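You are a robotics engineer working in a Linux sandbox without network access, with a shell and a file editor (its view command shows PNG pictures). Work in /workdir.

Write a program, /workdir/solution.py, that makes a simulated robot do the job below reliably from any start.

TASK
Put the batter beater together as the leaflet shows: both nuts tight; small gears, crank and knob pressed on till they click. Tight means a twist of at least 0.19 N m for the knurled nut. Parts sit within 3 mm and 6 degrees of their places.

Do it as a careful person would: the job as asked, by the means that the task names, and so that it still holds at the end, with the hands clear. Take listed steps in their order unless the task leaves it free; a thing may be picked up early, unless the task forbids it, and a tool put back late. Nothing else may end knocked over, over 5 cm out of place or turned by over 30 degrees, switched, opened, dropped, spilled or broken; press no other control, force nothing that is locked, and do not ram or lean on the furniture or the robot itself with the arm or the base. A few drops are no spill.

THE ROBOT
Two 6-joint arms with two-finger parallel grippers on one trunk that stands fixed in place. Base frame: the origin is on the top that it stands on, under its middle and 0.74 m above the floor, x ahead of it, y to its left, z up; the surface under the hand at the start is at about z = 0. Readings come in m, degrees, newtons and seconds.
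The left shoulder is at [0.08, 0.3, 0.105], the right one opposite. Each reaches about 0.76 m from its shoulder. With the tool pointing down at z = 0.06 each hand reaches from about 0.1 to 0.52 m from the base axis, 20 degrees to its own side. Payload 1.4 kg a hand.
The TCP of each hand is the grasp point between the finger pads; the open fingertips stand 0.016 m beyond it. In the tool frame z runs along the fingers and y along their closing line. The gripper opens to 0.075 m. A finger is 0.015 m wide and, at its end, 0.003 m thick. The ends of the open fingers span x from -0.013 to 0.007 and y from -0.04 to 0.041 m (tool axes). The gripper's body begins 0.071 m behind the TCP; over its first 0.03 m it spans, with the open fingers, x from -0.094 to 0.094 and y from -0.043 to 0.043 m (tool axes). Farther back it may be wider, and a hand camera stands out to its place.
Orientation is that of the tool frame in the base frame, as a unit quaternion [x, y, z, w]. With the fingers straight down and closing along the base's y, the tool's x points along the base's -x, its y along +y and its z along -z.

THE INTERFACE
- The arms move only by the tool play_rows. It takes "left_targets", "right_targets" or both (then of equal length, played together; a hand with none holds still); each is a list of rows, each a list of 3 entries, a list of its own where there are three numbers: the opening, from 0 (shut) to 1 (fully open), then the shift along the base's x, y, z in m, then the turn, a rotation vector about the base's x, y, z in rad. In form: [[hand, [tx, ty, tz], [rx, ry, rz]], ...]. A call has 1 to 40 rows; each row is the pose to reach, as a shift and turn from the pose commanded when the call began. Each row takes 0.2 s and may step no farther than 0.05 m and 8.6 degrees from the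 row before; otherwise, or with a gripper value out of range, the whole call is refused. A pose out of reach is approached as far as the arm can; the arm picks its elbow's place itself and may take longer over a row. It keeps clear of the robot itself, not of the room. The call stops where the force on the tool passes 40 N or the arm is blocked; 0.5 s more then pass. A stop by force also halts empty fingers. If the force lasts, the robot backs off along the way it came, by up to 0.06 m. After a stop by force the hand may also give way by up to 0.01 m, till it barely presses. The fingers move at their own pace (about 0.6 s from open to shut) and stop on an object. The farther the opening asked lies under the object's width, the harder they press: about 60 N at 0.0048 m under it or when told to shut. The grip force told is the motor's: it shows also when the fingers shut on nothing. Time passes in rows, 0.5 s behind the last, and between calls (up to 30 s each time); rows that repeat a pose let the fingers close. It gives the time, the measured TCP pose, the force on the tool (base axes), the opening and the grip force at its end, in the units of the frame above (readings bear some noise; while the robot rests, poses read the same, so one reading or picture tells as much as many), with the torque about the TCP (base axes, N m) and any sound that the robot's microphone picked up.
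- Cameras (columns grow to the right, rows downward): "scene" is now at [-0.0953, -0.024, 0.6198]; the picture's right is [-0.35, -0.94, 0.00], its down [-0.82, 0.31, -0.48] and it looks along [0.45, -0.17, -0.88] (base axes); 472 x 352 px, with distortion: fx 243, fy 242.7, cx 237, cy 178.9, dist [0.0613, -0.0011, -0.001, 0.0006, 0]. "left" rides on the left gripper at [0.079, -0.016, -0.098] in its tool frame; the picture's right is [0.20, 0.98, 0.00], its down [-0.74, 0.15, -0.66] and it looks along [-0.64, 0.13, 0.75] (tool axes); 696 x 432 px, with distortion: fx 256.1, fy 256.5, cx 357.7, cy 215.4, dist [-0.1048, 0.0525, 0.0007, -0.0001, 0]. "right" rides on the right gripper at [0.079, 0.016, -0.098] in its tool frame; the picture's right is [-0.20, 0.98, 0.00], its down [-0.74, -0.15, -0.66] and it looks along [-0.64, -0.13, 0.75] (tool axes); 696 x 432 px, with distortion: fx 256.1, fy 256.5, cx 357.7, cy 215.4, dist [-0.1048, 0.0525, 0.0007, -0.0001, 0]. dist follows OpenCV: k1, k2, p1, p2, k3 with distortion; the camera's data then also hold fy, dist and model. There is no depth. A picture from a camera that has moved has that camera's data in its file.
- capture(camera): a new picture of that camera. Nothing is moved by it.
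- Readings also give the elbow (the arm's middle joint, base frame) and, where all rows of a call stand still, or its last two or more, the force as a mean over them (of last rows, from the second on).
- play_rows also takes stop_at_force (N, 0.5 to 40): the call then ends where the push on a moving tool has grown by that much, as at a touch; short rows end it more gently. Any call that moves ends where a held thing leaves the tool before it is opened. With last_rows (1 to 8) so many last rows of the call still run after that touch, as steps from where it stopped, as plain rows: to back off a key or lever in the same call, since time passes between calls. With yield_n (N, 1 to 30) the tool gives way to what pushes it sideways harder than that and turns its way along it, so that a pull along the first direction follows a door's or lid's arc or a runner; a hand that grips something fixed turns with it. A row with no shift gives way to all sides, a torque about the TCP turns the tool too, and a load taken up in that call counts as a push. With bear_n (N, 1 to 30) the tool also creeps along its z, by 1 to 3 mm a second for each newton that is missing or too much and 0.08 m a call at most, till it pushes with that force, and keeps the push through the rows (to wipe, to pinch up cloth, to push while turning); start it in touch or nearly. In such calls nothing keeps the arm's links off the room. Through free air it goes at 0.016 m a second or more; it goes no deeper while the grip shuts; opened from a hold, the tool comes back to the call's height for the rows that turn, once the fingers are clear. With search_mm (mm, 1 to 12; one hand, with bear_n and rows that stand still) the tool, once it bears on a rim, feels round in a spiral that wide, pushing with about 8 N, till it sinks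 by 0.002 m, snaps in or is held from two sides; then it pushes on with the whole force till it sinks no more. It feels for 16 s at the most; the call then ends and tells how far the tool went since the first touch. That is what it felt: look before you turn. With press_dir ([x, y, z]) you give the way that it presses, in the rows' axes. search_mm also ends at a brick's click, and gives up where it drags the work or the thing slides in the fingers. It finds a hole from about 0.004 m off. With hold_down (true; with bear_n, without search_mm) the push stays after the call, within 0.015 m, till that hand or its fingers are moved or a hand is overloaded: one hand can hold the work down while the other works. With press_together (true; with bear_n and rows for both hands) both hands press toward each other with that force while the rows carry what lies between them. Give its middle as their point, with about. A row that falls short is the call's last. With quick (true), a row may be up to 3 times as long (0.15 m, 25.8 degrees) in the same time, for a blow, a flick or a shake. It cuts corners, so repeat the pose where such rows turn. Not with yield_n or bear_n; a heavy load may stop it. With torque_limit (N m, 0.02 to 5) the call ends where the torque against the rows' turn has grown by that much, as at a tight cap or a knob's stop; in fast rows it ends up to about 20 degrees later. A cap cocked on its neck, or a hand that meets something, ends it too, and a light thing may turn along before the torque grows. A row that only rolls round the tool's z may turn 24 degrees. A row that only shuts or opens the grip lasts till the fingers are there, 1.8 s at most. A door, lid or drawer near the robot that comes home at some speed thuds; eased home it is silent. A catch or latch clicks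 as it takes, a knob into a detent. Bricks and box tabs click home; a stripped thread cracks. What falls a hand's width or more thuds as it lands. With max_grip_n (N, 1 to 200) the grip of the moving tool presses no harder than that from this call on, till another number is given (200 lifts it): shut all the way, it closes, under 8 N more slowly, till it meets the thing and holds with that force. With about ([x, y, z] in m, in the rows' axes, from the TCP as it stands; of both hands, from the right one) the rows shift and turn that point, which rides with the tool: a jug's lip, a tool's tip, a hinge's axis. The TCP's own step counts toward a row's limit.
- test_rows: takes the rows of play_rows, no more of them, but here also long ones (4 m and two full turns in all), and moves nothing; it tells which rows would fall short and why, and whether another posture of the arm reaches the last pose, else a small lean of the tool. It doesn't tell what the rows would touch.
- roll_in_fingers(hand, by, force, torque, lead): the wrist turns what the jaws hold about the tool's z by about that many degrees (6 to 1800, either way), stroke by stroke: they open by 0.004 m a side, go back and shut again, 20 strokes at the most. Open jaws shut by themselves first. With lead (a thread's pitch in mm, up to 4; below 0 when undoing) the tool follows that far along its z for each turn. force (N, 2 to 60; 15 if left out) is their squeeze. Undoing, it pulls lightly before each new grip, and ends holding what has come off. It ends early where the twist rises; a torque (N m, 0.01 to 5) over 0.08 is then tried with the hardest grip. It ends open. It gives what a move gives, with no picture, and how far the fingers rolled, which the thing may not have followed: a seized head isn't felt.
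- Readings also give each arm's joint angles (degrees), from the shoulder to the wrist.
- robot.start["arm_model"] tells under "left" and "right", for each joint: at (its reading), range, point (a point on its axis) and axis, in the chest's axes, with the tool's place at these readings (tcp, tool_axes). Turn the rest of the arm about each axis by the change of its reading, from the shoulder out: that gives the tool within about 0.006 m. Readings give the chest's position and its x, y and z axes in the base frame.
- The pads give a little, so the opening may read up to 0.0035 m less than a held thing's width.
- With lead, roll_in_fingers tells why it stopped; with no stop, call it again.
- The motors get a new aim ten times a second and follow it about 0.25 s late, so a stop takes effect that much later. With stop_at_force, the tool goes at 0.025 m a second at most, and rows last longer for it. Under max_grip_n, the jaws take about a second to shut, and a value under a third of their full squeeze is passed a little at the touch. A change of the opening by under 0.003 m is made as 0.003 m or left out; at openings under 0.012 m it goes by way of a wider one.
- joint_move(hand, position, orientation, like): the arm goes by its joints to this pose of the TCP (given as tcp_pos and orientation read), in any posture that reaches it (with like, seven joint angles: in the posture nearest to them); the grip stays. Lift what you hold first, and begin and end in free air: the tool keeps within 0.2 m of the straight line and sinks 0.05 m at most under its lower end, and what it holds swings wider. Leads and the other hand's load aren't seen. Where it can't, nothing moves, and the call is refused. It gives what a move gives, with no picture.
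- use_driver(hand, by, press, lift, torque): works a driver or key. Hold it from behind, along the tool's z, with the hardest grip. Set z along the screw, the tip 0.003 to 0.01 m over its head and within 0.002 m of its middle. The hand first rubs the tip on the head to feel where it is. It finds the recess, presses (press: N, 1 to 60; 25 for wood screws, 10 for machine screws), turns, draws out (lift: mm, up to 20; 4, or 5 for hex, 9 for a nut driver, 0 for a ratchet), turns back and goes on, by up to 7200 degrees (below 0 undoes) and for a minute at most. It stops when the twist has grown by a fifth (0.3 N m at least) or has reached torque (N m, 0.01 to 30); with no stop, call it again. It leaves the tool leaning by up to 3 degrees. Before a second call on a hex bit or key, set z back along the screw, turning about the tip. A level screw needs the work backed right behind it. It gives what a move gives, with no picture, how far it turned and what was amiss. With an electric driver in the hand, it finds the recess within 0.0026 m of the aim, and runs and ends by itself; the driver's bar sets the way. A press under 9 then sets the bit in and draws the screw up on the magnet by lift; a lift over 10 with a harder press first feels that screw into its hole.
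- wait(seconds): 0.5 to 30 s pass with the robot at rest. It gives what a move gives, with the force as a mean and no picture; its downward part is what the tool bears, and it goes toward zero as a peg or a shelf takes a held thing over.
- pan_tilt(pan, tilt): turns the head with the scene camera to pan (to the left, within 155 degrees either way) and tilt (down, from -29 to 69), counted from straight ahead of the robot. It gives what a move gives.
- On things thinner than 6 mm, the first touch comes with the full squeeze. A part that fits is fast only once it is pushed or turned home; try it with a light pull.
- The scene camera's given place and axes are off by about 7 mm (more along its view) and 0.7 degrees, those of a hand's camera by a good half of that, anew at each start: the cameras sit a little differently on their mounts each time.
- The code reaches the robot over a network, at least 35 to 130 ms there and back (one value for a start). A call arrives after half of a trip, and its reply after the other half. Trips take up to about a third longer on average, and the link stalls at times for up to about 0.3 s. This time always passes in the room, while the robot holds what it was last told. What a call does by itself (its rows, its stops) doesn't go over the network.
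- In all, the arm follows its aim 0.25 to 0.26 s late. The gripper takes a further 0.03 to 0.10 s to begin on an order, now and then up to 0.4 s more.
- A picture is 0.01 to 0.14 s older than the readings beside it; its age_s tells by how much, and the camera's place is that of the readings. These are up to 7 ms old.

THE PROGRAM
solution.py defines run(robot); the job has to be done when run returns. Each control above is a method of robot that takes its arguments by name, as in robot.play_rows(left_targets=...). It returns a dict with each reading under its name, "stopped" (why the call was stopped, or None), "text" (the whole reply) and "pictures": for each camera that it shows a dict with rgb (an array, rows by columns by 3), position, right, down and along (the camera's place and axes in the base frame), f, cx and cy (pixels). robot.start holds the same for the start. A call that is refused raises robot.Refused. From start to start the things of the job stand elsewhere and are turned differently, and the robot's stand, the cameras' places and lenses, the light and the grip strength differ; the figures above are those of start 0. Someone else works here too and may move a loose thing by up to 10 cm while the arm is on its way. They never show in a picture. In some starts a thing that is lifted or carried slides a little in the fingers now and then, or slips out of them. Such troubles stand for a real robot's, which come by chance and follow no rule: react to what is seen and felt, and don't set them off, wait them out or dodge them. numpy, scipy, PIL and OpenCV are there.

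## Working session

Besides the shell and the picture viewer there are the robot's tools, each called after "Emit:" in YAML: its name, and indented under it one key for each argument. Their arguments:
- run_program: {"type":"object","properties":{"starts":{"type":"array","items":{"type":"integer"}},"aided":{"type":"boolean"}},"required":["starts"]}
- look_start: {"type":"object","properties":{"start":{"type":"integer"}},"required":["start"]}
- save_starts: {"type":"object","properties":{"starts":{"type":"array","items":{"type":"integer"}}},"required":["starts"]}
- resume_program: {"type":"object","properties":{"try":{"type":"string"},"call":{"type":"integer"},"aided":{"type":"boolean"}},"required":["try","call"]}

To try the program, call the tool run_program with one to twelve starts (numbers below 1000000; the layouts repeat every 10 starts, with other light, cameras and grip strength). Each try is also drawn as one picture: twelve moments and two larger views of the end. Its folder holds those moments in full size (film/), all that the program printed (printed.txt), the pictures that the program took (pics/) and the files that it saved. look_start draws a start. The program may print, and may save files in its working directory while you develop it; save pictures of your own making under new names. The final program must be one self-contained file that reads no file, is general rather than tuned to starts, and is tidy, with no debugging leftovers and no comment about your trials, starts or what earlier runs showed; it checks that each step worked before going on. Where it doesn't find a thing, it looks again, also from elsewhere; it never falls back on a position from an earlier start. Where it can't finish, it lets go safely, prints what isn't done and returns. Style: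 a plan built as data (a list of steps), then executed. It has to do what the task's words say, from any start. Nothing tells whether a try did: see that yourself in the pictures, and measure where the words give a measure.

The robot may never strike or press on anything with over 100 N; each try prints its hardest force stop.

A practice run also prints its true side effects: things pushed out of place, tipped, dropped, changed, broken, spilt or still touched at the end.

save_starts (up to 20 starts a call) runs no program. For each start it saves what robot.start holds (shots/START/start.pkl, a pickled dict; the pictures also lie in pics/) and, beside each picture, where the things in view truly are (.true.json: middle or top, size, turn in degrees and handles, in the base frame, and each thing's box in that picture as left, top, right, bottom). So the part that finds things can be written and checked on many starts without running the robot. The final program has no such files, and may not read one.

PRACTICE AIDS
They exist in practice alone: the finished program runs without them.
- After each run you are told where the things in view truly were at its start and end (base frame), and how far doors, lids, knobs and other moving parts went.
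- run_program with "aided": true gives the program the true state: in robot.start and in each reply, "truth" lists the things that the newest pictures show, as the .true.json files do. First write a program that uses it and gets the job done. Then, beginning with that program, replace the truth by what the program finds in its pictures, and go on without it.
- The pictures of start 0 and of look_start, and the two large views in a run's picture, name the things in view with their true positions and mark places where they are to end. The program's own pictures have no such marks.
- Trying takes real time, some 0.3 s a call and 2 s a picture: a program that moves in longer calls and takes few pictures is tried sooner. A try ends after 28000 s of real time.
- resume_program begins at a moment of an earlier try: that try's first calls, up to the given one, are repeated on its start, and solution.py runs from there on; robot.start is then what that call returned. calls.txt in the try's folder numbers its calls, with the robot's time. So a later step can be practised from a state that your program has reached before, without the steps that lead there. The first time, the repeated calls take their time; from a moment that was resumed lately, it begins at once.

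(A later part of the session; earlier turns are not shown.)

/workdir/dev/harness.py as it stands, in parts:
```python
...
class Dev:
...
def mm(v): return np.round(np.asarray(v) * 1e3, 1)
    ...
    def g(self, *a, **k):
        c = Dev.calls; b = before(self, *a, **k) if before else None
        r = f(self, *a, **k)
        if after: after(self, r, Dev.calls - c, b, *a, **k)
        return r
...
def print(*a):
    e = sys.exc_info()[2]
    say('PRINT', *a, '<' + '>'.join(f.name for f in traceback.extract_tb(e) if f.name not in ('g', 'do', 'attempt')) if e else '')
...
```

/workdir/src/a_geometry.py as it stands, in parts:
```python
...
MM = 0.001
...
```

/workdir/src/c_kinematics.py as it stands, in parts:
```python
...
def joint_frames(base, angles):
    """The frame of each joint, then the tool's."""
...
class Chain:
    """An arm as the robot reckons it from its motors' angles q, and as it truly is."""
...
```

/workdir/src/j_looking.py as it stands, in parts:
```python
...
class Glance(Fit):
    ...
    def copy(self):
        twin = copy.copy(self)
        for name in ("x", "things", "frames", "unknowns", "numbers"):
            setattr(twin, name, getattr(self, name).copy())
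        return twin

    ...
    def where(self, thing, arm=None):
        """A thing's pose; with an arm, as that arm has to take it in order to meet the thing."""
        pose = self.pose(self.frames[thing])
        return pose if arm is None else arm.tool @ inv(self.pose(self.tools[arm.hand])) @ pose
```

```bash
cd /workdir; cat src/j_looking.py src/b2_shapes.py; cat dev/rule.py dev/mk.sh dev/build.sh; cat dev/ex10.py; cat dev/ex16.py
```

```text
# ---------------------------------------------------------------- looking closely

class Glance(Fit):
    """Fresh pictures from the hands' cameras, fitted to a few things of which the place is about known."""

    def __init__(self, rig, pictures, focus):
        super().__init__()
        self.rig, self.focus = rig, cKDTree(focus)
        self.tools, self.unknowns, self.frames, self.numbers = {}, {}, {}, {}
        for picture in pictures:
            chain, first = rig.chains[picture.camera], len(self.x)
            errors = [[self.loose(3 * play, joint)] for joint, play in enumerate(PLAY)]
            tool = arm_frame(chain, picture.joints[picture.camera], errors) + [self.loose([0.7 * MM] * 3 + [0.1 * DEG] * 3)]
            self.tools[picture.camera], self.unknowns[picture] = tool, np.arange(first, len(self.x))
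            self.view(picture, tool + [chain.mount])

    def copy(self):
        twin = copy.copy(self)
        for name in ("x", "things", "frames", "unknowns", "numbers"):
            setattr(twin, name, getattr(self, name).copy())
        return twin

    def attention(self, points):
        return 0.15 + 1 / (1 + (self.focus.query(points)[0] / 0.035) ** 2)

    def add(self, thing, frame, about, spread):
        """Adds a thing whose frame may move by some spreads about a pose in it."""
        factor = self.loose(spread)
        self.frames[thing], self.unknowns[thing] = frame + [about, factor, inv(about)], factor[1]
        self.numbers[thing] = self.thing(thing.shape, self.frames[thing])

    def add_built(self, built):
        """Adds the beater as far as it is built, and sets each picture right by it."""
        stand = built[0]
        self.add(stand, [stand.pose], np.eye(4), [1.5 * MM, 1.5 * MM, 0.3 * MM, 0.1 * DEG, 0.1 * DEG, 0.7 * DEG])
        for thing in built[1:]:
            tilt = min(0.6 * MM / thing.shape.radius, 1.2 * DEG)
            swing = 0 if thing.shape.is_round else 4 * DEG if thing.kind == "crank" else tilt
            self.add(thing, self.frames[thing.base] + [thing.seat], np.eye(4), [0.4 * MM] * 3 + [tilt, tilt, swing])
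        views, rng = self.views, np.random.default_rng(0)
        for view in views:
            self.views = [view]
            self.seek([self.numbers[thing] for thing in built], self.unknowns[view[0]], rng, width=1.5)
        self.views = views
        self.refine(None, (3,))

    def add_held(self, arm, doubt):
        """Adds what an arm holds; it can slide and turn mainly between the fingers' faces, and most readily downward."""
        thing, grasp = arm.load, arm.grasp
        swing = doubt * min(1 * MM / thing.shape.radius + 0.7 * DEG, 1.6 * DEG)
        spreads = np.diag([0.7 * doubt * MM, 0.4 * MM, 0.7 * doubt * MM, swing / 2, swing, swing / 2])
        self.add(thing, self.tools[arm.hand] + [thing.grip], inv(thing.grip) @ shift(grasp.touch),
                 np.c_[spreads, np.r_[2.5 * MM * arm.tool[2, :3] * (X + Z), 0, 0, 0]])

    def add_lying(self, thing, doubt):
        """Adds a thing that lies about where it was seen before."""
        lever = max(thing.shape.radius, 0.015)
        swing = 0 if thing.shape.is_round and abs(thing.pose[2, 2]) > 0.99 else doubt / lever
        self.add(thing, [thing.pose], inv(thing.pose) @ shift(thing.middle), [doubt, doubt, 0.5 * MM] + [0.5 * MM / lever] * 2 + [swing])

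    def locate(self, thing):
        """Fits everything, this thing with a wider search; tells how clearly it shows, with 1 as usual."""
        number, unknowns = self.numbers[thing], self.unknowns[thing]
        if thing.kind == "small gear":
            spin = self.loose(np.eye(6)[5] * 9 * DEG)
            self.things[number], unknowns = (TOOTHED, self.frames[thing] + [spin], 1.0, None), np.r_[unknowns, spin[1]]
        self.seek([number], unknowns, np.random.default_rng(0))
        self.refine(None, (3, 2, 1.5))
        return self.clearness(thing)

    def clearness(self, thing):
        number = self.numbers[thing]
        support, mass = self.support(number)
        return support * mass / (mass + 8) / (TOOTHED_OUTLINE if self.things[number][0] is TOOTHED else LOOKS[thing.kind].outline)

    def update(self, things):
        """Hands the fitted poses to some things; the crank may have swung on its shaft."""
        for thing in things:
            thing.pose = self.where(thing)
            if thing.kind == "crank" and thing.base:
                thing.seat = thing.seat @ turns(2, rotation_of(inv(self.where(thing.base) @ thing.seat) @ thing.pose)[2])

    def where(self, thing, arm=None):
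        """A thing's pose; with an arm, as that arm has to take it in order to meet the thing."""
        pose = self.pose(self.frames[thing])
        return pose if arm is None else arm.tool @ inv(self.pose(self.tools[arm.hand])) @ pose


def rod(radius, low, high, tip=0.0, **how):
    """A cylinder, with a chamfer of the given height at its top."""
    top = [(radius, high - tip), (radius - min(tip, 1.4), high)] if tip else [(radius, high)]
    return Round([(radius, low)] + top, **how)


def hole(radius, low, high, at=(0, 0), unseen=()):
    return Round([(radius, low), (radius, high)], at, kind="hole", unseen=unseen)


def plate(length, width, corner, low, high, at=(0, 0), **how):
    return rod(corner, low, high, at=at, half=(length / 2 - corner, width / 2 - corner), **how)


POSTS = ((92.2, 0), (-92.2, 0))
SHAFTS = ((32.5, 0), (-32.5, 0))
CRANK_PIN = (58, 0)
SHAPES = {
    "stand": Shape(plate(229.7, 134.4, 30, 3, 14.5),
                   *(Round([(5.8, 14.5), (5.8, 110.7), (4.8, 111.7), (2.85, 111.7), (2.85, 162.3), (1.6, 164.3)], at)
                     for at in POSTS)),
    "pot": Shape(Round([(67.3, 0), (67.3, 83), (66.9, 84.3)], kind="wall", unseen=(1,)), rod(64, 0, 3, kind="room"),
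                 *(rod(2.45, 3, 59, 2.5, at=at) for at in SHAFTS),
                 *(plate(46, 27.9, 7, 67.7, 81, (side * 84.7, 0)) for side in (1, -1)),
                 *(hole(6.4, 67.7, 81, at) for at in POSTS)),
    "beater": Shape(Round([(5.85, 0), (5.85, 90), (4.9, 91), (2.9, 91), (2.9, 111.2), (1.5, 113.7)]),
                    Round([(12, 1), (21, 15), (21, 42), (10, 60)], kind="room")),
    "bridge": Shape(plate(212, 44, 12.3, 0, 8), rod(3.7, 8, 22.5, 2),
                    *(hole(3.15, 0, 8, at) for at in POSTS), *(hole(3, 0, 8, at) for at in SHAFTS)),
    "small gear": Shape(rod(7.4, 7, 18.3, 0.6, unseen=(0,)), rod(12, 0, 8, kind="room")),
    "drive gear": Shape(Round([(18.8, 0), (18.8, 7.4), (8.9, 7.4), (8.9, 34.3), (7.4, 35.8), (3.95, 35.8), (3.95, 44), (3, 45)],
                              unseen=(0,)), rod(22.5, 0, 7.4, kind="room")),
    "sleeve": Shape(rod(7.6, 0, 20.8), hole(4.1, 0, 20.8)),
    "cover": Shape(plate(212, 50, 12.7, 0, 7.4), hole(9, 0, 7.4), *(hole(3.65, 0, 7.4, at) for at in POSTS)),
    "nut": Shape(rod(12.15, 0, 11.7, 0.8), hole(3.1, 0, 11.7)),
    "crank": Shape(rod(10.7, 0, 13.3), plate(62, 14, 6, 0, 11.1, (35, 0)), rod(2.9, 11.1, 29.8, 1, at=CRANK_PIN),
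                   hole(4.3, 0, 9, unseen=(1,))),
    "knob": Shape(Round([(9.1, 0), (8.6, 19.6), (11.2, 23), (12.7, 29), (12, 34), (8.1, 37.8), (3, 39)]),
                  hole(3.5, 0, 18, unseen=(1,))),
    "board": Shape(plate(279.6, 210, 1, 0, 7.9), *(rod(2.3, 7.9, 36, at=(96, y)) for y in (-30, 55))),
}
TOOTHED = Shape(Round([(8.4, 0), (8.4, 8.4), (7.3, 8.4), (7.3, 17.4), (6.7, 18)], unseen=(2,)),
                Teeth(12, [(8.4, 0), (12.1, 0.4), (12.1, 6.7), (8.4, 8.4)]))
TOOTHED_OUTLINE = 0.37


class Look:
    """How a kind of thing shows on the table.

    outline is the share of its model's edges that a picture shows. colour is its brightness, redness and blueness
    against the table's, in logarithms; shiny things show by their edges. rests are the rotation vectors, in degrees,
    with which it can lie still, and perches the heights at which it may lie.
    """

    def __init__(self, count, outline, colour=None, rests=((0, 0, 0),), shiny=False, perches=(0,), seen_at=12):
        self.count, self.outline, self.colour, self.shiny = count, outline, colour and np.array(colour), shiny
        self.rests = [turn(np.array(rest) * DEG) for rest in rests]
        self.perches, self.seen_at = np.array(perches) * MM, seen_at * MM


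BLACK = (-1.57, 0.05, -0.04)
UPRIGHT, OVERTURNED, ON_SIDE = (0, 0, 0), (180, 0, 0), (90, 0, 0)
LOOKS = {
    "stand": Look(1, 0.55, (-0.64, -0.41, -0.39)),
    "board": Look(1, 0.65, (-0.64, 0.39, -0.29)),
    "pot": Look(1, 0.4, shiny=True, seen_at=80),
    "cover": Look(1, 0.62, (-0.93, 1.28, -0.19), perches=(0, 17)),
    "bridge": Look(1, 0.58, (-0.37, 0.12, -0.11), perches=(0, 17)),
    "drive gear": Look(1, 0.37, (-0.94, 0.43, -1.26), (UPRIGHT, (112, 0, 0))),
    "knob": Look(1, 0.42, (-0.75, 1.06, -0.13), (UPRIGHT, (82, 0, 0))),
    "sleeve": Look(2, 0.48, BLACK, (UPRIGHT, ON_SIDE)),
    "small gear": Look(2, 0.54, (0, 0.12, -0.125), (UPRIGHT, OVERTURNED, ON_SIDE)),
    "nut": Look(2, 0.55, (-0.2, 0.1, -0.07), (UPRIGHT, ON_SIDE), shiny=True),
    "beater": Look(2, 0.4, None, (UPRIGHT, (103, 0, 0)), shiny=True),
    "crank": Look(1, 0.4, (-0.25, 0.08, -0.06), (UPRIGHT, ON_SIDE, (-90, 0, 0)), shiny=True),
}
LARGE = ("stand", "board", "pot", "cover", "bridge")
SMALL = tuple(kind for kind in LOOKS if kind not in LARGE)
from st import *
import re,collections
D=[e for s in (0,1) for e in pickle.load(open(f'/workdir/runs/025_start{s}/rule.pkl','rb'))]
C=collections.Counter();B=[];FREE=[]
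for mode,h,pa,pb,text in D:
    if 'short' not in text:
        C[mode,text[:22]]+=1
        if 'REF' not in text: FREE.append((mode,h,pa[-1],pb[-1]))
        continue
    ms=list(re.finditer(r'(\w+) hand would fall short: row ([\d, ]+?)[^\d(]*\(row (\d+): (.*?); short by ([\d.]+) m and ([\d.]+) degrees',text))
    if not ms: C['?',text[:200]]+=1;continue
    m=min(ms,key=lambda m:int(m[3]));k=int(m[3])-1;C[mode,m[1]==h,m[4],k>=12,int(m[2].split(',')[0])==k+1]+=1
    if k>=12 and 'meet' in m[4] and m[1]==h:
        ch=Chain(h);P=ch.read_pose(pa[k-1:k+1]);f=1-min(1,(float(m[5])+.002*float(m[6]))/(np.linalg.norm(P[1,:3,3]-P[0,:3,3])+.002*np.linalg.norm(rotation_of(inv(P[0])@P[1]))/DEG))
        B.append((m[4][-4:],h,pa[k-1]+f*(pa[k]-pa[k-1]),pb[k],pa[k-1],pa[k]))
if __name__=='__main__':
    for k,v in C.most_common(25):print(v,k)
    print([t for *_,t in D if 'short' in t][:3])
    T=collections.defaultdict(list)
    for why,h,qa,qb,*_ in B:
        a,b=Chain(h),Chain('left' if h=='right' else 'right')
        for c in (a,b):c.sag=0*SAG
        if why==' arm':
            m,r,l=arm_spheres(a,qa,.03);n,s,k=arm_spheres(b,qb,.03);d=cdist(m,n)-r[:,None]-s;i,j=np.unravel_index(d.argmin(),d.shape);T[tuple(sorted((int(l[i]),int(k[j]))))].append(d.min())
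    for k in sorted(T):print(k,len(T[k]),mm(np.percentile(T[k],[0,10,50,90,100])))
#!/bin/bash
# mk.sh exfile UPTO [run_startS/sNNNN]
cd /workdir
if [ -n "$3" ]; then echo "RESUME = '/workdir/runs/$3.pkl'" > /tmp/cfg.py; else echo "RESUME = None" > /tmp/cfg.py; fi
echo "UPTO = $2" >> /tmp/cfg.py
dev/build.sh dev/harness.py /tmp/cfg.py dev/$1.py
#!/bin/bash
# build.sh [extra dev files...] -> solution.py
cd /workdir; cat src/*.py "$@" > solution.py; python3 -m py_compile solution.py
def run(robot):
    job = start(robot, RESUME)
    try:
        if RESUME is None: job.survey(); save(job, 'survey'); say('lacks', [k for k in LOOKS if job.room.lacks(k)])
        for step in PLAN[:UPTO]:
            if step.name not in job.built: job.do(step); save(job, step.name)
        _print('all done')
    except Exception:
        say(traceback.format_exc()); save(job); _print('failed', step.name)
    job.finish()
def run(robot):
    rig = Rig(robot); L, R = rig.arms['left'], rig.arms['right']; rng = np.random.default_rng(int(time.time() * 1e3) % 100000 + os.getpid()); out = []
    def sample_q(arm, lo, hi, n=400):
        P = turns(2, rng.uniform(-np.pi, np.pi, n)) @ turns(1, np.pi - rng.uniform(0, 95, n) * DEG) @ turns(2, rng.uniform(-np.pi, np.pi, n))
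        P[:, :3, 3] = rng.uniform(lo, hi, (n, 3)); q = arm.chain.solve(P); return q[slack(q) > 3 * DEG]
    def dist(a, b):
        m, r, _ = arm_spheres(L.chain, a, .03); n, s, _ = arm_spheres(R.chain, b, .03); i, j = r > .013, s > .013; i[::9] = j[::9] = True
        return (cdist(m[i], n[j]) - r[i, None] - s[j]).min()
    L.opening = R.opening = .4; t0 = time.time()
    while len(out) < 1500 and time.time() - t0 < 900:
        mode = rng.choice(['pair', 'parked', 'body'], p=[.45, .15, .4]); A, B = (L, R) if rng.random() < .5 else (R, L); s = A.chain.side
        d = lambda a, b: dist(a, b) if A is L else dist(b, a)
        if mode == 'body':
            qb = B.aim; c = [(-.05, .12, 0), (.24, .48, .3)] if rng.random() < .55 else [(-.12, -.15, 0), (.16, .2, .45)]
            c = np.array(c) * [1, s, 1]; Q = sample_q(A, c.min(0), c.max(0))
            if not len(Q): continue
            qa = Q[0]; q0 = qa.copy(); q0[1:3] = np.array([rng.uniform(-5, 25), rng.uniform(50, 85)]) * DEG; q0[0] = .6 * qa[0]
        else:
            Q = sample_q(B, (.12, -.25, .02), (.45, .25, .3))
            if not len(Q): continue
            qb = B.mirrored(PARKED) if mode == 'parked' else Q[0]
            c = B.chain.tool(qb)[:3, 3] if mode == 'pair' else np.array([.12, -.27 * s, .15])
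            qa = next((q for q in sample_q(A, np.maximum(c - .17, [0, -1, .01]), c + .17)[:14] if -.03 < d(q, qb) < .002), None)
            if qa is None: continue
            q0 = next((q for q in (qa + k * (A.mirrored(PARKED) - qa) * rng.uniform(.3, 1, 6) for k in (.2, .3, .45, .6, .8)) if d(q, qb) > .09), None)
            if q0 is None: continue
        pa = np.vstack([np.linspace(A.aim, q0, 13)[1:], np.linspace(q0, qa, 29)[1:]]); pb = np.vstack([np.linspace(B.aim, qb, 13)[1:], [qb] * 28])
        if mode != 'body' and min(d(a, b) for a, b in zip(pa[4:12], pb[4:12])) < .07: continue
        try: text = robot.test_rows(**A.targets(pa), **B.targets(pb))['text']
        except robot.Refused as e: text = 'REFUSED ' + str(e)
        out.append((mode, A.hand, pa, pb, text))
        if len(out) % 100 == 0: pickle.dump(out, open('rule.pkl', 'wb'))
    pickle.dump(out, open('rule.pkl', 'wb')); _print(len(out), out[-1][-1][:300])
```

```bash
cd /workdir; cat src/b1_solids.py | sed -n 150,255p; cat dev/harness.py; dev/py dev/rule.py | cut -c1-400
```

```text
                                                                   self.profile[-1] * [0, 1]])
        points = []
        for low, high in zip(path, path[1:]):
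            for radius, height in np.linspace(low, high, 2 + int(np.linalg.norm(high - low) / step)):
                core, out = self.outline(radius, step)
                points.append(np.c_[core + radius * out, np.full(len(out), height)])
        if self.half.all():
            grid = [np.linspace(a - h, a + h, 2 + int(2 * h / step)) for a, h in zip(self.at, self.half)]
            points.append(np.array(list(itertools.product(*grid, self.profile[[0, -1], 1]))))
        return thinned(np.vstack(points), 0.7 * step)


class Teeth:
    """A ring of thin upright fins, given in mm by the corners of one as (radius, height)."""

    at = half = np.zeros(2)

    def __init__(self, count, profile):
        self.profile, self.turns = np.array(profile) * MM, turns(2, np.arange(count) * 2 * np.pi / count)
        self.corners = carry(self.turns, np.insert(self.profile, 1, 0, axis=1))

    def edges(self, eye, step):
        rows = []
        for index, run in enumerate(np.diff(self.corners, axis=1).swapaxes(0, 1)):
            count = max(1, round(np.linalg.norm(run[0]) / step))
            rows += [np.c_[self.corners[:, index] + share * run, unit(run), np.tile([0.6, index], (len(run), 1))]
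                     for share in (np.arange(count) + 0.5) / count]
        return np.vstack(rows)

    def solids(self):
        fin = box_corners(*(np.insert(end, 1, 0) + side * 0.3 * MM * (X - Y + Z) for end, side in ((self.profile.min(axis=0), 1), (self.profile.max(axis=0), -1))))
        return [hull(corners) for corners in carry(self.turns, fin)]

    def surface(self):
        return self.corners.reshape(-1, 3)


class Shape:
    """A rigid thing made of upright pieces."""

    def __init__(self, *pieces):
        self.pieces = pieces
        self.solids = np.array([solid for piece in pieces for solid in piece.solids()])
        self.cloud = np.vstack([piece.surface() for piece in pieces])
        self.middle = (self.cloud.min(axis=0) + self.cloud.max(axis=0)) / 2
        self.radius = np.linalg.norm(self.cloud - self.middle, axis=1).max()
        self.sparse = thinned(self.cloud, np.clip(0.1 * self.radius, 3 * MM, 12 * MM))
        self.height = self.cloud[:, 2].max()
        self.is_round = not any(piece.at.any() or piece.half.any() for piece in pieces)

    def edges(self, eye, spacing):
        """Edge rows as seen from the eye, about this angle apart, with their piece's number."""
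        rows = []
        for number, piece in enumerate(self.pieces):
            distance = max(np.linalg.norm(eye - [*piece.at, piece.profile[:, 1].mean()]), 0.08)
            found = piece.edges(eye, spacing * distance)
            rows.append(np.c_[found, np.full(len(found), number)])
        return np.vstack(rows)


class Gripper:
    """The fingers at a given gap and the hand behind them, in the tool's frame."""

    OUTER_EDGE = np.array([(5.9, 2.74, 14.53), (5.93, 7.62, -12.67), (5.84, 23.63, -50.73), (5.8, 24.5, -71)]) * MM
    FAR_EDGE = np.array([(-6.5, -0.12, 13.11), (-28.13, 0.75, -10.85), (-55.57, 2.86, -40.57), (-84, 4, -71)]) * MM
    TIP_EDGE = np.array([(4.07, 0.1, 14.76), (-6.88, 0.08, 14.07)]) * MM
    SECTIONS = np.array([(16, -5, 0, 2.5), (-12, -29, 0.7, 7.5), (-51, -65, 2.9, 23.7), (-71, -84, 3.5, 24.5)]) * MM
    MIDDLE = 0.6 * MM * Y
    BODY = (((-0.094, -0.043, -0.102), (0.007, 0.043, -0.068)), ((-0.08, -0.036, -0.2), (-0.008, 0.036, -0.1)))
    CAMERA = (((0.062, -0.034, -0.126), (0.098, 0.034, -0.086)), ((-0.01, -0.02, -0.15), (0.07, 0.02, -0.11)))

    def __init__(self, gap):
        self.lines, pieces = [], [box_corners(*box) for box in self.BODY]
        for side in (1, -1):
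            outer, far, tip = ((edge + gap / 2 * Y) * [1, side, 1] + self.MIDDLE
                               for edge in (self.OUTER_EDGE, self.FAR_EDGE, self.TIP_EDGE))
            self.lines += [outer[:2], outer[1:3], far[:2], far[1:3], tip]
            rings = [[(x, side * (y + gap / 2), z) for x in (6 * MM, back) for y in (inner, outside)]
                     for z, back, inner, outside in self.SECTIONS] + self.MIDDLE
            pieces += [rings[k:k + 2].reshape(-1, 3) for k in range(3)]
        self.solids = np.array([hull(piece) for piece in pieces])
        self.spheres = np.vstack([fill(*box) for box in self.BODY + self.CAMERA] + [self.finger(gap, side) for side in (1, -1)])

    def finger(self, gap, side):
        spheres = []
        for z in np.array([14.6, 12, 8.7, 4.7, 0, -5.5, -12, -19, -27, -37, -49, -62]) * MM:
            back, inner, outer = (np.interp(-z, -self.SECTIONS[:, 0], column) for column in self.SECTIONS.T[1:])
            spheres.append(fill((back, gap / 2 + inner, z - (outer - inner) / 2), (6 * MM, gap / 2 + outer, z + (outer - inner) / 2)))
        return np.vstack(spheres) * [1, side, 1, 1] + np.r_[self.MIDDLE, 0]

    def edges(self, eye, spacing):
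        rows = []
        for number, (start, end) in enumerate(self.lines):
            share = np.linspace(0.06, 0.94, 14)
            rows.append(np.c_[start + share[:, None] * (end - start), np.tile([*unit(end - start), 1], (14, 1)),
                              share, np.full(14, number)])
        return np.vstack(rows)


@functools.lru_cache(maxsize=None)
def gripper_at(tenths):
    return Gripper(tenths * 0.1 * MM)


def gripper(gap):
    return gripper_at(round(gap / (0.1 * MM)))


# ================================================================ DEV HARNESS
import os, pickle, time, sys, traceback
np.set_printoptions(precision=2, suppress=True, linewidth=200)
LOG = open('log.txt', 'w', buffering=1)
class Dev:
    calls = 0; t = 0; truth = {}; n = 0; t0 = time.time(); rec = []; tag = ''
_print = print
def say(*a): _print(f'[{Dev.calls} t{Dev.t:.0f} r{time.time()-Dev.t0:.0f}]', *a, file=LOG)
def mm(v): return np.round(np.asarray(v) * 1e3, 1)
def dev6(P): return f'{mm(P[:3,3])} {np.round(rotation_of(P)/DEG,1)}'
_call = Rig.call
def call(self, control, **a):
    Dev.calls += 1
    r = _call(self, control, **a)
    Dev.t = r.get('time_s', Dev.t)
    if control not in ('capture', 'test_rows'): Dev.last = r
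    if r.get('truth'): Dev.truth = r['truth']
    if control == 'test_rows' and 'short' in r['text']: say('TEST', r['text'][:150])
    if control not in ('capture', 'test_rows'):
        odd = [l for l in r['text'].splitlines() if not l.startswith(('left_', 'right_', 'left joints', 'right joints', 'time_s', 'chest', 'head'))]
        odd = ' / '.join(odd)
        if odd != getattr(Dev, 'odd', ''): say('TEXT', control, odd[:600])
        Dev.odd = odd
    return r
Rig.call = call
_play = Arm.play
def play(self, path, **o):
    q0, a0, b = self.motors, self.aim, self.droop(self.q)
    try: return _play(self, path, **o)
    finally: Dev.rec.append((Dev.calls, self.hand, q0, a0, np.array(path), b, self.motors, self.gap, self.load and self.load.kind))
Arm.play = play
def wrap_(cls, name, after=None, before=None):
    f = getattr(cls, name)
    def g(self, *a, **k):
        c = Dev.calls; b = before(self, *a, **k) if before else None
        r = f(self, *a, **k)
        if after: after(self, r, Dev.calls - c, b, *a, **k)
        return r
    setattr(cls, name, g)
wrap_(Arm, 'poise', lambda s, r, n, b, pose, pts, tol: say(f'  poise {n}x miss {mm(b)} -> {mm(s.miss(pose, pts))} h {mm((carry(s.tool, pts) - carry(pose, pts))[:, 2])} bias {s.bias/DEG}'),
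      lambda s, pose, pts, tol: s.miss(pose, pts))
wrap_(Arm, 'dip', lambda s, r, n, b, pt, h, *a: say(f'  dip {n}x left {mm(carry(s.tool, pt)[2] - h)} dq {(s.q - b)/DEG}'), lambda s, pt, h, *a: s.q)
wrap_(Arm, 'rub', lambda s, r, n, b, pose, pt, *a: say(f'  rub {a} off {mm(carry(s.tool, pt) - carry(pose, pt))}'))
wrap_(Arm, 'push', lambda s, r, n, b, pt, f, *t: say(f'  push {f} {t} moved {mm(carry(s.tool, pt) - b)} F {Dev.last[s.hand+"_contact_force"]} M {Dev.last[s.hand+"_moment"]}'), lambda s, pt, *a: carry(s.tool, pt))
wrap_(Job, 'take', lambda s, r, n, b, way, thing: say(f'  took gap {mm(way.arm.gap)} N {Dev.last[way.arm.hand+"_grip_force"]} off {dev6(thing.grip @ way.grasp.pose)}'),
      lambda s, way, thing: say(f'TAKE {thing.kind} {way.arm.hand} p{way.grasp.pitch/DEG:.0f} w{mm(way.grasp.width)} c{way.cost:.1f} at {mm(thing.middle)} up {thing.pose[2,2]:.2f}'))
wrap_(Arm, 'holds', lambda s, r, n, b: r or say('  NOT HELD gap', mm(s.gap)))
wrap_(Job, 'look_for', lambda s, r, n, b, kinds, *a: say('  LOOKED', n, 'calls; lacks', [k for k in LOOKS if s.room.lacks(k)], [(t.kind, mm(t.middle).tolist(), round(t.pose[2, 2], 2)) for k in kinds for t in s.room.loose(k)]), lambda s, kinds, *a: say('LOOK FOR', kinds, a))
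wrap_(Job, 'attempt', before=lambda s, step: say('STEP', step.name))
def print(*a):
    e = sys.exc_info()[2]
    say('PRINT', *a, '<' + '>'.join(f.name for f in traceback.extract_tb(e) if f.name not in ('g', 'do', 'attempt')) if e else '')
wrap_(Job, 'put_down', before=lambda s, arm, pose: say('PUT DOWN', dev6(pose)))
wrap_(Job, 'height', lambda s, r, n, b, arm, step, seat: say(f'  height {mm(r)} of {mm(step.travel)}', dev6(inv(seat) @ arm.tool @ arm.load.grip)))
wrap_(Job, 'lower', lambda s, r, n, b, *a: s.height(*a))
wrap_(Job, 'press', lambda s, r, n, b, *a: s.height(*a))
wrap_(Job, 'is_home', lambda s, r, n, b, step: say('CHECK', step.name, r, dev6(inv(s.seat(step)) @ s.threaded.pose), truths(step.kind)[:120]))
def nuts(): return ' '.join(f"z{t['centre'][2]*1e3:.0f} y{t.get('yaw')} t{t.get('tilt')}" for t in Dev.truth if ('nut' in t['name'] and t['centre'][2] > .1) or 'stand' in t['name'])
wrap_(Job, 'gauge', lambda s, r, n, b, step, *a: step.kind == 'nut' and say(f'  nut h {mm(r[0])} twist before {b} {nuts()}'), lambda s, *a: getattr(Dev, 'tw', None))
wrap_(Job, 'tighten', lambda s, r, n, b, arm, path: say('  TIGHTEN', r, n, 'calls, last', arm.twist, 'gap', mm(arm.gap)))
wrap_(Job, 'stroke', lambda s, r, n, b, *a: say(f'  stroke {r[-1]/DEG:.0f}'))
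wrap_(Arm, 'set_gap', before=lambda s, *a, **k: setattr(Dev, 'tw', Dev.last[s.hand + '_moment'][2] if hasattr(Dev, 'last') else None))
def overlay(fit, picture, points, size=420):
    views = fit.views; fit.views = [v for v in views if v[0] is picture]
    tr = list(fit.trace(range(len(fit.things)))); fit.views = views
    px = picture.project(points); c = (px.min(0) + px.max(0)) / 2; h = max(np.ptp(px, axis=0).max() / 2 + 30, 55); h = min(h, 350)
    s = size / (2 * h); x0, y0 = c - h
    i = cv2.warpAffine(np.ascontiguousarray(picture.rgb[..., ::-1]), np.array([[s, 0, -x0 * s], [0, s, -y0 * s]]), (size, size), flags=cv2.INTER_CUBIC)
    i = (255 * (i / 255.) ** .8).astype(np.uint8)
    for t in tr:
        for p, r in zip(t['pixels'], t['rows']):
            cv2.circle(i, tuple(int(v) for v in (p - [x0, y0]) * s * 16), 12, (0, 255, 0) if t['thing'] == len(fit.things) - 1 else (255, 0, 255), -1, cv2.LINE_AA, 4)
    return np.ascontiguousarray(i[::-1, ::-1])
_locate = Glance.locate
def locate(self, thing):
    t0 = time.process_time(); c = _locate(self, thing); Dev.n += 1
    pts = np.vstack([carry(self.where(thing), thing.shape.sparse), self.focus.data])
    ims = [overlay(self, p, pts) for p, _ in self.views]
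    name = f'g{Dev.calls:04d}_{thing.kind.replace(" ", "")}'
    while os.path.exists(name + '.jpg'): name += '_'
    im = np.hstack(ims); cv2.putText(im, f'{name} {c:.2f}', (3, 14), 0, .5, (0, 255, 255), 1); cv2.imwrite(name + '.jpg', im)
    k = [f for f in self.frames[thing] if isinstance(f, tuple)][-1]; m = self.motion(k)
    cams = ' '.join(f"{p.camera[0]}{mm(self.pose(f)[:3,3] - (self.rig.chains[p.camera].tool(p.joints[p.camera]) @ self.rig.chains[p.camera].mount)[:3,3])}" for p, f in self.views)
    others = ' '.join(f'{t.kind[:3]}{self.clearness(t):.2f}' for t in self.numbers if t is not thing)
    say(f'  glance {thing.kind} {c:.2f} moved {mm(m[:3])} {np.round(m[3:]/DEG,1)} cams {cams} | {others}')
    return c
Glance.locate = locate
class _P(pickle.Pickler):
    def persistent_id(self, o):
        if o is Dev.robot: return ('robot', 0)
        if isinstance(o, Shape): return ('shape', next(k for k, v in SHAPES.items() if v is o))
        if isinstance(o, Step): return ('step', o.name)
        if isinstance(o, type) and o.__module__ == Shape.__module__: return ('class', o.__name__)
class _U(pickle.Unpickler):
    def persistent_load(self, p):
        return Dev.robot if p[0] == 'robot' else SHAPES[p[1]] if p[0] == 'shape' else globals()[p[1]] if p[0] == 'class' else next(s for s in PLAN if s.name == p[1])
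def save(job, tag=''):
    with open(f's{Dev.calls:04d}.pkl', 'wb') as f: _P(f).dump((job, Dev.calls))
    pickle.dump(Dev.rec, open('rec.pkl', 'wb')); say('SAVED', tag)
def start(robot, path=None):
    Dev.robot = robot
    if path is None: return Job(robot)
    job, Dev.calls = _U(open(path, 'rb')).load()
    if not hasattr(job, 'arms'): job.arms, job.threaded, job.lost, job.room.unseen, job.room.missed = list(job.rig.arms.values()), None, [], 0, []
    return job
def truths(kind=None):
    return ' '.join(f"{t['name'].split()[-1]}{mm(t['centre']).astype(int).tolist()}y{t.get('yaw')}t{t.get('tilt')}" for t in Dev.truth if 'centre' in t and t['centre'][2] > .045 and (kind is None or kind.split()[-1] in t['name']))
import fcntl, ctypes, gc
def _slot(*a):
    while True:
        for k in range(4):
            f = open(f'/tmp/slot{k}', 'a')
            try: fcntl.flock(f, fcntl.LOCK_EX | fcntl.LOCK_NB); Dev.slot = f; return
            except OSError: f.close()
        import select; select.select([], [], [], 1)
def _free(*a):
    gc.collect(); ctypes.CDLL('libc.so.6').malloc_trim(0)
    if getattr(Dev, 'slot', None): Dev.slot.close(); Dev.slot = None
wrap_(Calibration, '__init__', before=_slot); wrap_(Job, 'survey', _free); wrap_(Job, 'look_for', _free)
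863 (np.str_('pair'), True, 'the arm would meet the other arm', True, True)
649 (np.str_('body'), 'every row is in reach')
635 (np.str_('body'), True, "the arm would meet the robot's body", True, True)
361 (np.str_('pair'), 'every row is in reach')
358 (np.str_('parked'), True, 'the arm would meet the other arm', True, True)
40 (np.str_('parked'), 'every row is in reach')
39 (np.str_('pair'), False, "the arm would meet the robot's body", False, True)
35 (np.str_('parked'), True, "the arm would meet the robot's body", True, True)
12 (np.str_('body'), True, 'the arm would meet the other arm', True, True)
4 (np.str_('pair'), True, "the arm would meet the robot's body", True, True)
3 (np.str_('body'), True, 'the arm would meet the other arm', False, True)
1 (np.str_('pair'), True, "the arm would meet the robot's body", False, True)
["left hand would fall short: row 40 (row 40: the arm would meet the robot's body; short by 0.015 m and 1.0 degrees; no clear posture reaches the last pose from here; it does with the tool turned by [-24.0, -9.0, 16.0] degrees about the base axes)", 'left hand would fall short: row 36, 37, 38, 39, 40 (row 36: the arm would meet the other arm; short by 0.021 m and 2.0 degrees; another posture of th
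(0, 6) 8 [-7.6 -7.5 10.6 23.9 28.2]
(1, 3) 70 [-23.5 -12.6  -1.3  27.9  41.5]
(1, 6) 222 [-23.7 -13.2   6.3  31.   60.2]
(2, 2) 1 [19.7 19.7 19.7 19.7 19.7]
(2, 3) 57 [-10.4  -0.5  25.7  39.7  44.4]
(2, 6) 37 [-10.1   3.6  31.8  51.3  67.7]
(3, 3) 89 [-10.4  -6.2   1.8   9.   18.5]
(3, 6) 294 [-30.5  -7.2   9.6  26.8  37.7]
(6, 6) 455 [-43.2 -26.2 -11.9  10.8  34. ]
```

```bash
cd /workdir; cat src/h_finding.py; cat dev/rulefit.py
```

```text
# ---------------------------------------------------------------- finding things on the table

CELL = 2 * MM
TABLE = ((0.04, -0.72), (0.68, 0.64))


def table_grid(region, height, cell):
    grid = np.meshgrid(*(np.arange(low, high, cell) for low, high in zip(*region)), [height], indexing="ij")
    return np.stack(grid, axis=-1)[:, :, 0]


def table_features(picture):
    """For each pixel: its colour against the table's, and how near it is to an edge; nothing where the robot is."""
    logs = np.log(cv2.GaussianBlur(picture.rgb.astype(np.float32), (0, 0), 0.7) + 4)
    colours = np.dstack([logs.mean(axis=2), logs[..., 0] - logs[..., 1], logs[..., 2] - logs[..., 1]])
    softer = np.log(np.exp(logs) + 8)
    slope = np.sqrt(sum(cv2.Scharr(softer, -1, dx, 1 - dx) ** 2 for dx in (0, 1)).sum(axis=2)) / 32
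    features = np.dstack([colours, cv2.GaussianBlur(np.clip((slope - 0.02) / 0.06, 0, 1), (0, 0), 1.5)])
    features[picture.covered(picture.blockers, 8)] = np.nan
    pixels = picture.project(table_grid(((0.08, -0.65), (0.6, 0.5)), 0, 0.008).reshape(-1, 3))
    seen = sample(features, pixels[picture.shows(pixels)])[:, :3]
    seen = seen[(np.abs(seen[:, 1:] - [-0.11, 0.03]) < 0.13).all(axis=1)]
    if len(seen) < 100:
        return np.full_like(features, np.nan)
    table = np.median(seen, axis=0)
    for _ in range(5):
        table = np.average(seen, axis=0, weights=np.exp(-0.5 * np.sum(((seen - table) / [0.4, 0.03, 0.03]) ** 2, axis=1)))
    return features - np.float32([*table, 0])


def likeness(colours, colour):
    """From 0 to 1: how much these colours are like the given one."""
    spread = 0.045 + 0.25 * np.linalg.norm(colour[1:]) + 0.3 * (colour[0] < -1)
    return np.exp(-0.5 * np.sum(((colours[..., :3] - colour) / [0.4, spread, spread]) ** 2, axis=-1))


def presence(features, look):
    """From 0 to 1: how much these features speak for a thing with that look."""
    coloured = 0 if look.colour is None else likeness(features, look.colour)
    metallic = np.exp(-np.maximum(np.abs(features[..., 1:3] - [0.15, -0.12]).max(axis=-1) - 0.25, 0) / 0.15)
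    glint = np.maximum(features[..., 3], np.clip((features[..., 0] - 0.1) / 0.2, 0, 1) * (features[..., 1] > 0.04))
    return np.float32(np.maximum(coloured, look.shiny * metallic * glint))


def opened(image, width):
    """An image without its bright patches that are less than so many cells wide."""
    return cv2.morphologyEx(np.float32(image), cv2.MORPH_OPEN, cv2.getStructuringElement(cv2.MORPH_ELLIPSE, (width, width)))


def bulky(bare):
    """The cells of a view from above that belong to something much larger than a small part."""
    return ndimage.binary_dilation(opened(ndimage.binary_closing(bare < 0.5, iterations=2), 27), iterations=2)


def footprint(points):
    """Filters that average over a patch shaped like these points from above, and over a border round it."""
    reach = int(np.abs(points[:, :2]).max() / CELL) + 9
    patch = np.zeros((2 * reach + 1,) * 2, bool)
    patch[tuple((points[:, :2] / CELL).round().astype(int).T + reach)] = True
    patch = ndimage.binary_closing(patch, np.ones((3, 3)))
    gap = ndimage.distance_transform_edt(~patch)
    border = (gap > 2) & (gap < 8)
    return np.float32(patch / patch.sum()), np.float32(border / border.sum())


class Search:
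    """Looks for things in a set of pictures whose poses are known."""

    def __init__(self, room, pictures):
        self.room, self.pictures, self.top_views = room, pictures, {}
        for picture in pictures:
            if picture.features is None:
                picture.features = table_features(picture)

    def features_at(self, points):
        """What most pictures show at some points of the room."""
        stack = np.full((len(self.pictures),) + points.shape[:-1] + (4,), np.nan, np.float32)
        for layer, picture in zip(stack, self.pictures):
            pixels, sight = picture.project(points), picture.pose[:3, 3] - points
            seen = picture.shows(pixels) & (sight[..., 2] > 0.33 * np.linalg.norm(sight, axis=-1))
            layer[seen] = sample(picture.features, pixels[seen])
        count = np.isfinite(stack).sum(axis=0)
        stack.sort(axis=0)
        return np.nan_to_num(np.take_along_axis(stack, (count * [0.49, 0.49, 0.49, 0.3]).astype(int)[None], 0)[0]) * (count > 1)

    def top_view(self, height):
        if height not in self.top_views:
            strips = np.array_split(table_grid(TABLE, height, CELL), 8)
            self.top_views[height] = np.vstack([self.features_at(strip) for strip in strips])
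        return self.top_views[height]

    def bareness(self, features, points):
        """From 0 to 1: how much features seen at some points look like the bare table or board."""
        table = likeness(features * np.float32([0.5, 1, 1, 1]), np.zeros(3))
        return np.maximum(table, likeness(features, LOOKS["board"].colour) * (self.room.floor(points) > 0))

    def hints(self, kind, limit):
        """Places where the view from above suggests a kind of thing: some rough poses for each."""
        look, shape = LOOKS[kind], SHAPES[kind]
        grid, view = table_grid(TABLE, look.seen_at, CELL), self.top_view(look.seen_at)
        signs = presence(np.dstack([view[..., :3], opened(view[..., 3], 7)]), look)
        if kind == "pot":
            signs = np.maximum(view[..., 3], likeness(view, np.array(BLACK)))
        bare = self.bareness(view, grid)
        if kind in SMALL:
            signs[bulky(bare)] = 0
        for thing in self.room.things:
            if thing.kind != "board" and thing.grip is None:
                low = thing.cloud[thing.cloud[:, 2] < look.seen_at + 0.03, :2]
                taken = cKDTree(low).query(grid[..., :2], distance_upper_bound=5 * MM)[0] < 1
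                signs[taken], bare[taken] = 0, 0.7
        against = np.float32((1 if kind == "pot" else 0.5) * signs + (0.4 if kind in SMALL else 0.2) * (1 - bare))
        answers, upper = [], shape.cloud[shape.cloud[:, 2] > look.seen_at - 15 * MM]
        for rest in look.rests:
            count = 48 if kind in LARGE else 1 if shape.is_round and abs(rest[2, 2]) > 0.99 else 24
            poses = turns(2, np.arange(count) * 2 * np.pi / count) @ rest @ shift(-shape.middle)
            strengths = np.empty((count, *signs.shape), np.float32)
            for strength, (patch, border) in zip(strengths, (footprint(carry(pose, upper)) for pose in poses)):
                strength[:] = cv2.filter2D(signs, -1, patch, borderType=cv2.BORDER_CONSTANT) - cv2.filter2D(against, -1, border)
            answers.append((poses, strengths))
        best = np.max([strengths.max(axis=0) for _, strengths in answers], axis=0)
        for _ in range(limit):
            if best.max() < 0.1:
                return
            apart = np.linalg.norm(grid - grid.reshape(-1, 3)[best.argmax()], axis=-1)
            near, guesses = apart < np.clip(0.35 * shape.radius, 0.008, 0.016), []
            for poses, strengths in answers:
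                chosen = np.argsort(-strengths[:, near].max(axis=1))[:1 if kind in LARGE else 3]
                for k in np.union1d(chosen, (chosen + len(poses) // 2) % len(poses)):
                    guesses.append(shift(grid[near][strengths[k, near].argmax()] * [1, 1, 0]) @ poses[k])
            yield guesses
            best[apart < max(0.6 * shape.radius, 0.02)] = 0

    def best_views(self, point, count=8):
        """The pictures that show a point from nearest."""
        clear = [picture for picture in self.pictures if picture.shows(picture.project(point), 10)
                 and not hidden(picture.pose[:3, 3], point[None], picture.blockers)[0]]
        return sorted(clear, key=lambda picture: np.linalg.norm(picture.pose[:3, 3] - point))[:count]

    def trial(self, kind, pose, pictures, spread):
        """A fit of one thing that may move about its middle by the spreads given."""
        fit, middle = Fit(), carry(pose, SHAPES[kind].middle)
        for picture in pictures:
            fit.view(picture, [picture.pose])
        fit.thing(SHAPES[kind], [shift(middle), fit.loose(spread), shift(-middle) @ pose])
        for thing in self.room.things:
            if thing.kind in ("pot", "stand") and thing.grip is None:
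                fit.thing(thing.shape, [thing.pose])
        return fit

    def examine(self, kind, poses):
        """Fits a thing's outline from each of some rough poses; gives the best one's merit and pose."""
        look, shape = LOOKS[kind], SHAPES[kind]
        lever = max(shape.radius, 0.02)
        spread = [4 * MM, 4 * MM, 2 * MM, 2 * MM / lever, 2 * MM / lever, 4 * MM / lever]
        if kind in SMALL and np.ptp(self.room.floor(carry(poses[0], shape.cloud))) > 0:
            poses, spread[3:5] = poses[:1] + poses, [4.5 * MM / lever] * 2
        if not self.room.things:
            spread = [4 * MM, 4 * MM, 5 * MM, 1 * DEG, 1 * DEG, 2 * DEG]
        pictures = self.best_views(carry(poses[0], shape.middle) * [1, 1, 0] + look.seen_at * Z)
        if len(pictures) < 2:
            return 0.0, poses[0]
        fits = [self.trial(kind, shift(perch * Z) @ self.room.resting(shape, pose), pictures, spread)
                for pose in poses for perch in look.perches]
        scores = [fit.seek([0], np.arange(6), self.room.rng, 1500 if number < 2 else 600) for number, fit in enumerate(fits)]
        results = []
        for fit in (fits[k] for k in np.argsort(scores)[-3:]):
            fit = self.trial(kind, fit.pose(fit.things[0][1]), pictures, 1.5 * np.array(spread))
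            fit.refine([0], (3, 2, 1.5))
            support, mass = fit.support(0)
            results.append((support * mass / (mass + 25), fit.pose(fit.things[0][1])))
        support, pose = max(results, key=lambda result: result[0])
        present = presence(self.features_at(carry(pose, shape.sparse)), look).mean()
        return support / look.outline * min(0.5 + present, 1), pose

    def find(self, kinds):
        """Adds the things of these kinds that the room still lacks, the clearest first."""
        found = []
        for kind in filter(self.room.lacks, kinds):
            clear = []
            for poses in self.hints(kind, 24 if LOOKS[kind].shiny else 5):
                merit, pose = self.examine(kind, poses)
                thing = Thing(kind, pose)
                found.append((merit, thing))
                if merit * self.room.credit(thing) > 0.92 and not any(map(thing.overlaps, clear)):
                    clear.append(thing)
                if len(clear) == self.room.lacks(kind):
                    break
        for merit, thing in sorted(found, key=lambda entry: -entry[0] * self.room.credit(entry[1])):
            if merit > 0.55 and self.room.lacks(thing.kind) and not any(map(thing.overlaps, self.room.things)):
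                self.room.things.append(thing)

    def clutter(self, landmarks):
        """Points on all that stands on the table besides the things that were found."""
        grid, view = table_grid(TABLE, 12 * MM, CELL), self.top_view(12 * MM)
        taken = (bulky(self.bareness(view, grid)) & (self.room.floor(grid) == 0))[::3, ::3]
        feet, brown = grid[::3, ::3][taken] * [1, 1, 0], likeness(view, LOOKS["board"].colour)[::3, ::3][taken] > 0.4
        apart = cKDTree(np.vstack([thing.cloud[:, :2] for thing in self.room.things])).query(feet[:, :2])[0]
        sheet = leaflet_plane(landmarks)
        rise = (feet[:, 0] - sheet[0] - sheet[1] * feet[:, 1]) / sheet[2]
        slopes = [feet + height * Z + (height - rise)[:, None] * sheet[2] * X for height in np.arange(0, 0.28, 0.007)]
        leaflets = np.vstack([slope[(rise > 0.05) & (rise < 0.08)] for slope in slopes] + [(feet + rise[:, None] * Z)[(rise > 0) & (apart > 0.045)]])
        columns = feet[(apart > 0.03) & (rise < -0.02), None] + np.arange(0.02, 0.11, 0.01)[:, None] * Z
        free = np.zeros(columns.shape[:2])
        for picture in self.pictures:
            bare = np.maximum(likeness(picture.features * np.float32([0.5, 1, 1, 1]), np.zeros(3)),
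                              likeness(picture.features, LOOKS["board"].colour))
            free += sample(opened(bare > 0.5, 5), picture.project(columns)) > 0.5
        return thinned(np.vstack([feet[brown & (rise < 0)] + LEVELS[1] * Z, leaflets, columns[free < 2]]), 6 * MM)


def leaflet_plane(landmarks):
    """The leaning leaflets' face as a, b and c in x = a + b y + c z."""
    high = landmarks[(landmarks[:, 2] > 0.03) & (landmarks[:, 0] > 0.45)]
    if len(high) < 30:
        return np.array([9, 0, 1])
    terms, weights = np.c_[np.ones(len(high)), high[:, 1:]], np.ones(len(high))
    for spread in np.geomspace(0.03, 0.002, 8):
        plane = np.linalg.lstsq(terms * weights[:, None], high[:, 0] * weights, rcond=None)[0]
        weights = 1 / (1 + ((terms @ plane - high[:, 0]) / spread) ** 2)
    return plane
from rule import *
from scipy.optimize import least_squares
def frames(h,q):
    F=joint_frames(Chain(h).read_base,q);return F
def segd(a0,a1,b0,b1):
    u,v,w=a1-a0,b1-b0,a0-b0;dot=lambda x,y:(x*y).sum(-1)
    a,b,c,d,e=dot(u,u)+1e-12,dot(u,v),dot(v,v)+1e-12,dot(u,w),dot(v,w)
    s=np.clip((b*e-c*d)/(a*c-b*b+1e-14),0,1);t=np.clip((b*s+e)/c,0,1);s=np.clip((b*t-d)/a,0,1)
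    return np.linalg.norm(w+s[...,None]*u-t[...,None]*v,axis=-1)
def place(F,links,caps):
    R=F[:,links][...,:3,:3];o=F[:,links][...,:3,3]
    return np.einsum('nkij,kj->nki',R,caps[:,:3])+o,np.einsum('nkij,kj->nki',R,caps[:,3:6])+o
oth=lambda h:'left' if h=='right' else 'right'
def stack(S): return np.array([frames(h,a) for h,a,b in S]),np.array([frames(oth(h),b) for h,a,b in S])
def pair(FA,FB,links,caps,full=False):
    a0,a1=place(FA,links,caps);b0,b1=place(FB,links,caps)
    d=segd(a0[:,:,None],a1[:,:,None],b0[:,None],b1[:,None])-caps[:,6,None]-caps[:,6]
    return d if full else d.min((1,2))
if __name__=='__main__':
    FA,FB=stack([(h,a,b) for w,h,a,b,*_ in B if w==' arm']);GA,GB=stack([(h,a,b) for m,h,a,b in FREE if m!='body'])
    links=[0,1,2,3,6,6,6]
    c0=np.array([(0,0,-100,0,0,0,50),(0,0,0,0,0,264,50),(-30,0,0,-60,0,245,50),(0,0,0,0,0,74,55),(-44,0,-180,-44,0,-100,55),(-70,0,-85,0,0,-85,45),(-20,0,-50,0,0,0,25)],float)*MM
    def res(x):
        c=x.reshape(-1,7);return np.r_[pair(FA,FB,links,c),np.minimum(pair(GA,GB,links,c),0),.03*(x-c0.ravel())]/MM
    r=least_squares(res,c0.ravel(),loss='soft_l1',f_scale=3,x_scale=.01,max_nfev=40);c=r.x.reshape(-1,7)
    print(np.c_[links,mm(c)]);e=pair(FA,FB,links,c);print(mm(np.percentile(e,[0,1,10,25,50,75,90,99,100])))
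    d=pair(FA,FB,links,c,True);k=d.reshape(len(d),-1).argmin(1);print(np.bincount(np.r_[k//len(links),k%len(links)]))
    pickle.dump((links,c),open('/tmp/caps.pkl','wb'))
```

```bash
cd /workdir; cat > dev/rulefit2.py <<'EOF'
from rule import *
import sys
oth=lambda h:'left' if h=='right' else 'right'
fr=lambda h,q:joint_frames(Chain(h).read_base,q)
def stack(S): return np.array([fr(h,a) for h,a,b in S]),np.array([fr(oth(h),b) for h,a,b in S])
S=[(h,a,b) for w,h,a,b,*_ in B if w==' arm'];FA,FB=stack(S)
G=[(h,a,b) for m,h,a,b in FREE if m!='body'];GA,GB=stack(G)
PA,PB=stack([(h,p,b) for w,h,a,b,p,n in B if w==' arm']);NA,NB=stack([(h,n,b) for w,h,a,b,p,n in B if w==' arm'])
def dist(FA,FB,links,c):
    a=np.einsum('nkij,kj->nki',FA[:,links,:3,:3],c[:,:3])+FA[:,links,:3,3]
    b=np.einsum('nkij,kj->nki',FB[:,links,:3,:3],c[:,:3])+FB[:,links,:3,3]
    n2=(a*a).sum(-1)[:,:,None]+(b*b).sum(-1)[:,None]-2*a@b.transpose(0,2,1);n=np.sqrt(np.maximum(n2,1e-8))
    return n-c[:,3,None]-c[:,3],a,b,n
def fit(links,c,FA,FB,GA,GB,iters=500):
    A,Bb=np.vstack([FA,GA]),np.vstack([FB,GB]);free=np.arange(len(A))>=len(FA);m=v=0*c;c=c.copy()
    for it in range(iters):
        T=.006*(.1)**(it/iters);d,a,b,n=dist(A,Bb,links,c);lo=d.min((1,2));w=np.exp(-(d-lo[:,None,None])/T);w/=w.sum((1,2),keepdims=True)
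        e=np.where(free,np.minimum(lo,0),lo);g=np.tanh(e/.004)[:,None,None]*w;u=g/n
        ga=a*u.sum(2)[...,None]-u@b;gb=b*u.sum(1)[...,None]-u.transpose(0,2,1)@a
        gc=np.c_[np.einsum('nkij,nki->kj',A[:,links,:3,:3],ga)+np.einsum('nkij,nki->kj',Bb[:,links,:3,:3],gb),-g.sum((0,2))-g.sum((0,1))]
        m=.9*m+.1*gc;v=.99*v+.01*gc**2;c-=.0015*(1-it/iters)*m/(np.sqrt(v/(1-.99**(it+1)))+.3)
    return c
if __name__=='__main__':
    init=[(0,0,0,-40,55)]+[(1,0,0,z,50) for z in (0,66,132,198,264)]+[(2,-60,0,z,45) for z in (50,115,180,245)]+[(3,-60,0,74,45),(3,0,0,74,45),(3,0,0,0,45)]
    init+=[(6,-44,0,z,45) for z in (-170,-130,-90,-55)]+[(6,-15,0,-25,30),(6,0,0,0,20),(6,80,0,-100,30),(6,30,0,-130,25),(6,-44,35,-85,25),(6,-44,-35,-85,25),(6,-80,0,-85,25),(6,0,0,-85,25)]
    init=np.array(init,float);links=init[:,0].astype(int);c0=init[:,1:]*MM
    tr=np.arange(len(FA))%5>0;c=fit(links,c0,FA[tr],FB[tr],GA,GB)
    d=dist(FA,FB,links,c)[0];k=d.reshape(len(d),-1).argmin(1);n=np.bincount(np.r_[k//len(links),k%len(links)],minlength=len(links));print(np.c_[links,mm(c),n])
    e=d.min((1,2))
    for s in (tr,~tr):print(mm(np.percentile(e[s],[0,1,10,25,50,75,90,99,100])))
    print('prev',mm(np.percentile(dist(PA,PB,links,c)[0].min((1,2)),[0,1,10,50,90])),'next',mm(np.percentile(dist(NA,NB,links,c)[0].min((1,2)),[10,50,90,99,100])))
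    pickle.dump((links,c),open('/tmp/sph.pkl','wb'))
EOF
time dev/py dev/rulefit2.py
```

```text
Traceback (most recent call last):
  File "/workdir/dev/rulefit2.py", line 27, in <module>
    tr=np.arange(len(FA))%5>0;c=fit(links,c0,FA[tr],FB[tr],GA,GB)
                                ~~~^^^^^^^^^^^^^^^^^^^^^^^^^^^^^^
  File "/workdir/dev/rulefit2.py", line 17, in fit
    T=.006*(.1)**(it/iters);d,a,b,n=dist(A,Bb,links,c);lo=d.min((1,2));w=np.exp(-(d-lo[:,None,None])/T);w/=w.sum((1,2),keepdims=True)
                                    ~~~~^^^^^^^^^^^^^^
  File "/workdir/dev/rulefit2.py", line 10, in dist
    a=np.einsum('nkij,kj->nki',FA[:,links,:3,:3],c[:,:3])+FA[:,links,:3,3]
      ~~~~~~~~~~~~~~~~~~~~~~~~~~~~~~~~~~~~~~~~~~~~~~~~~~~^~~~~~~~~~~~~~~~~
ValueError: operands could not be broadcast together with shapes (1387,25,3) (25,1387,3) 

real	0m2.127s
user	0m1.867s
sys	0m0.118s
```

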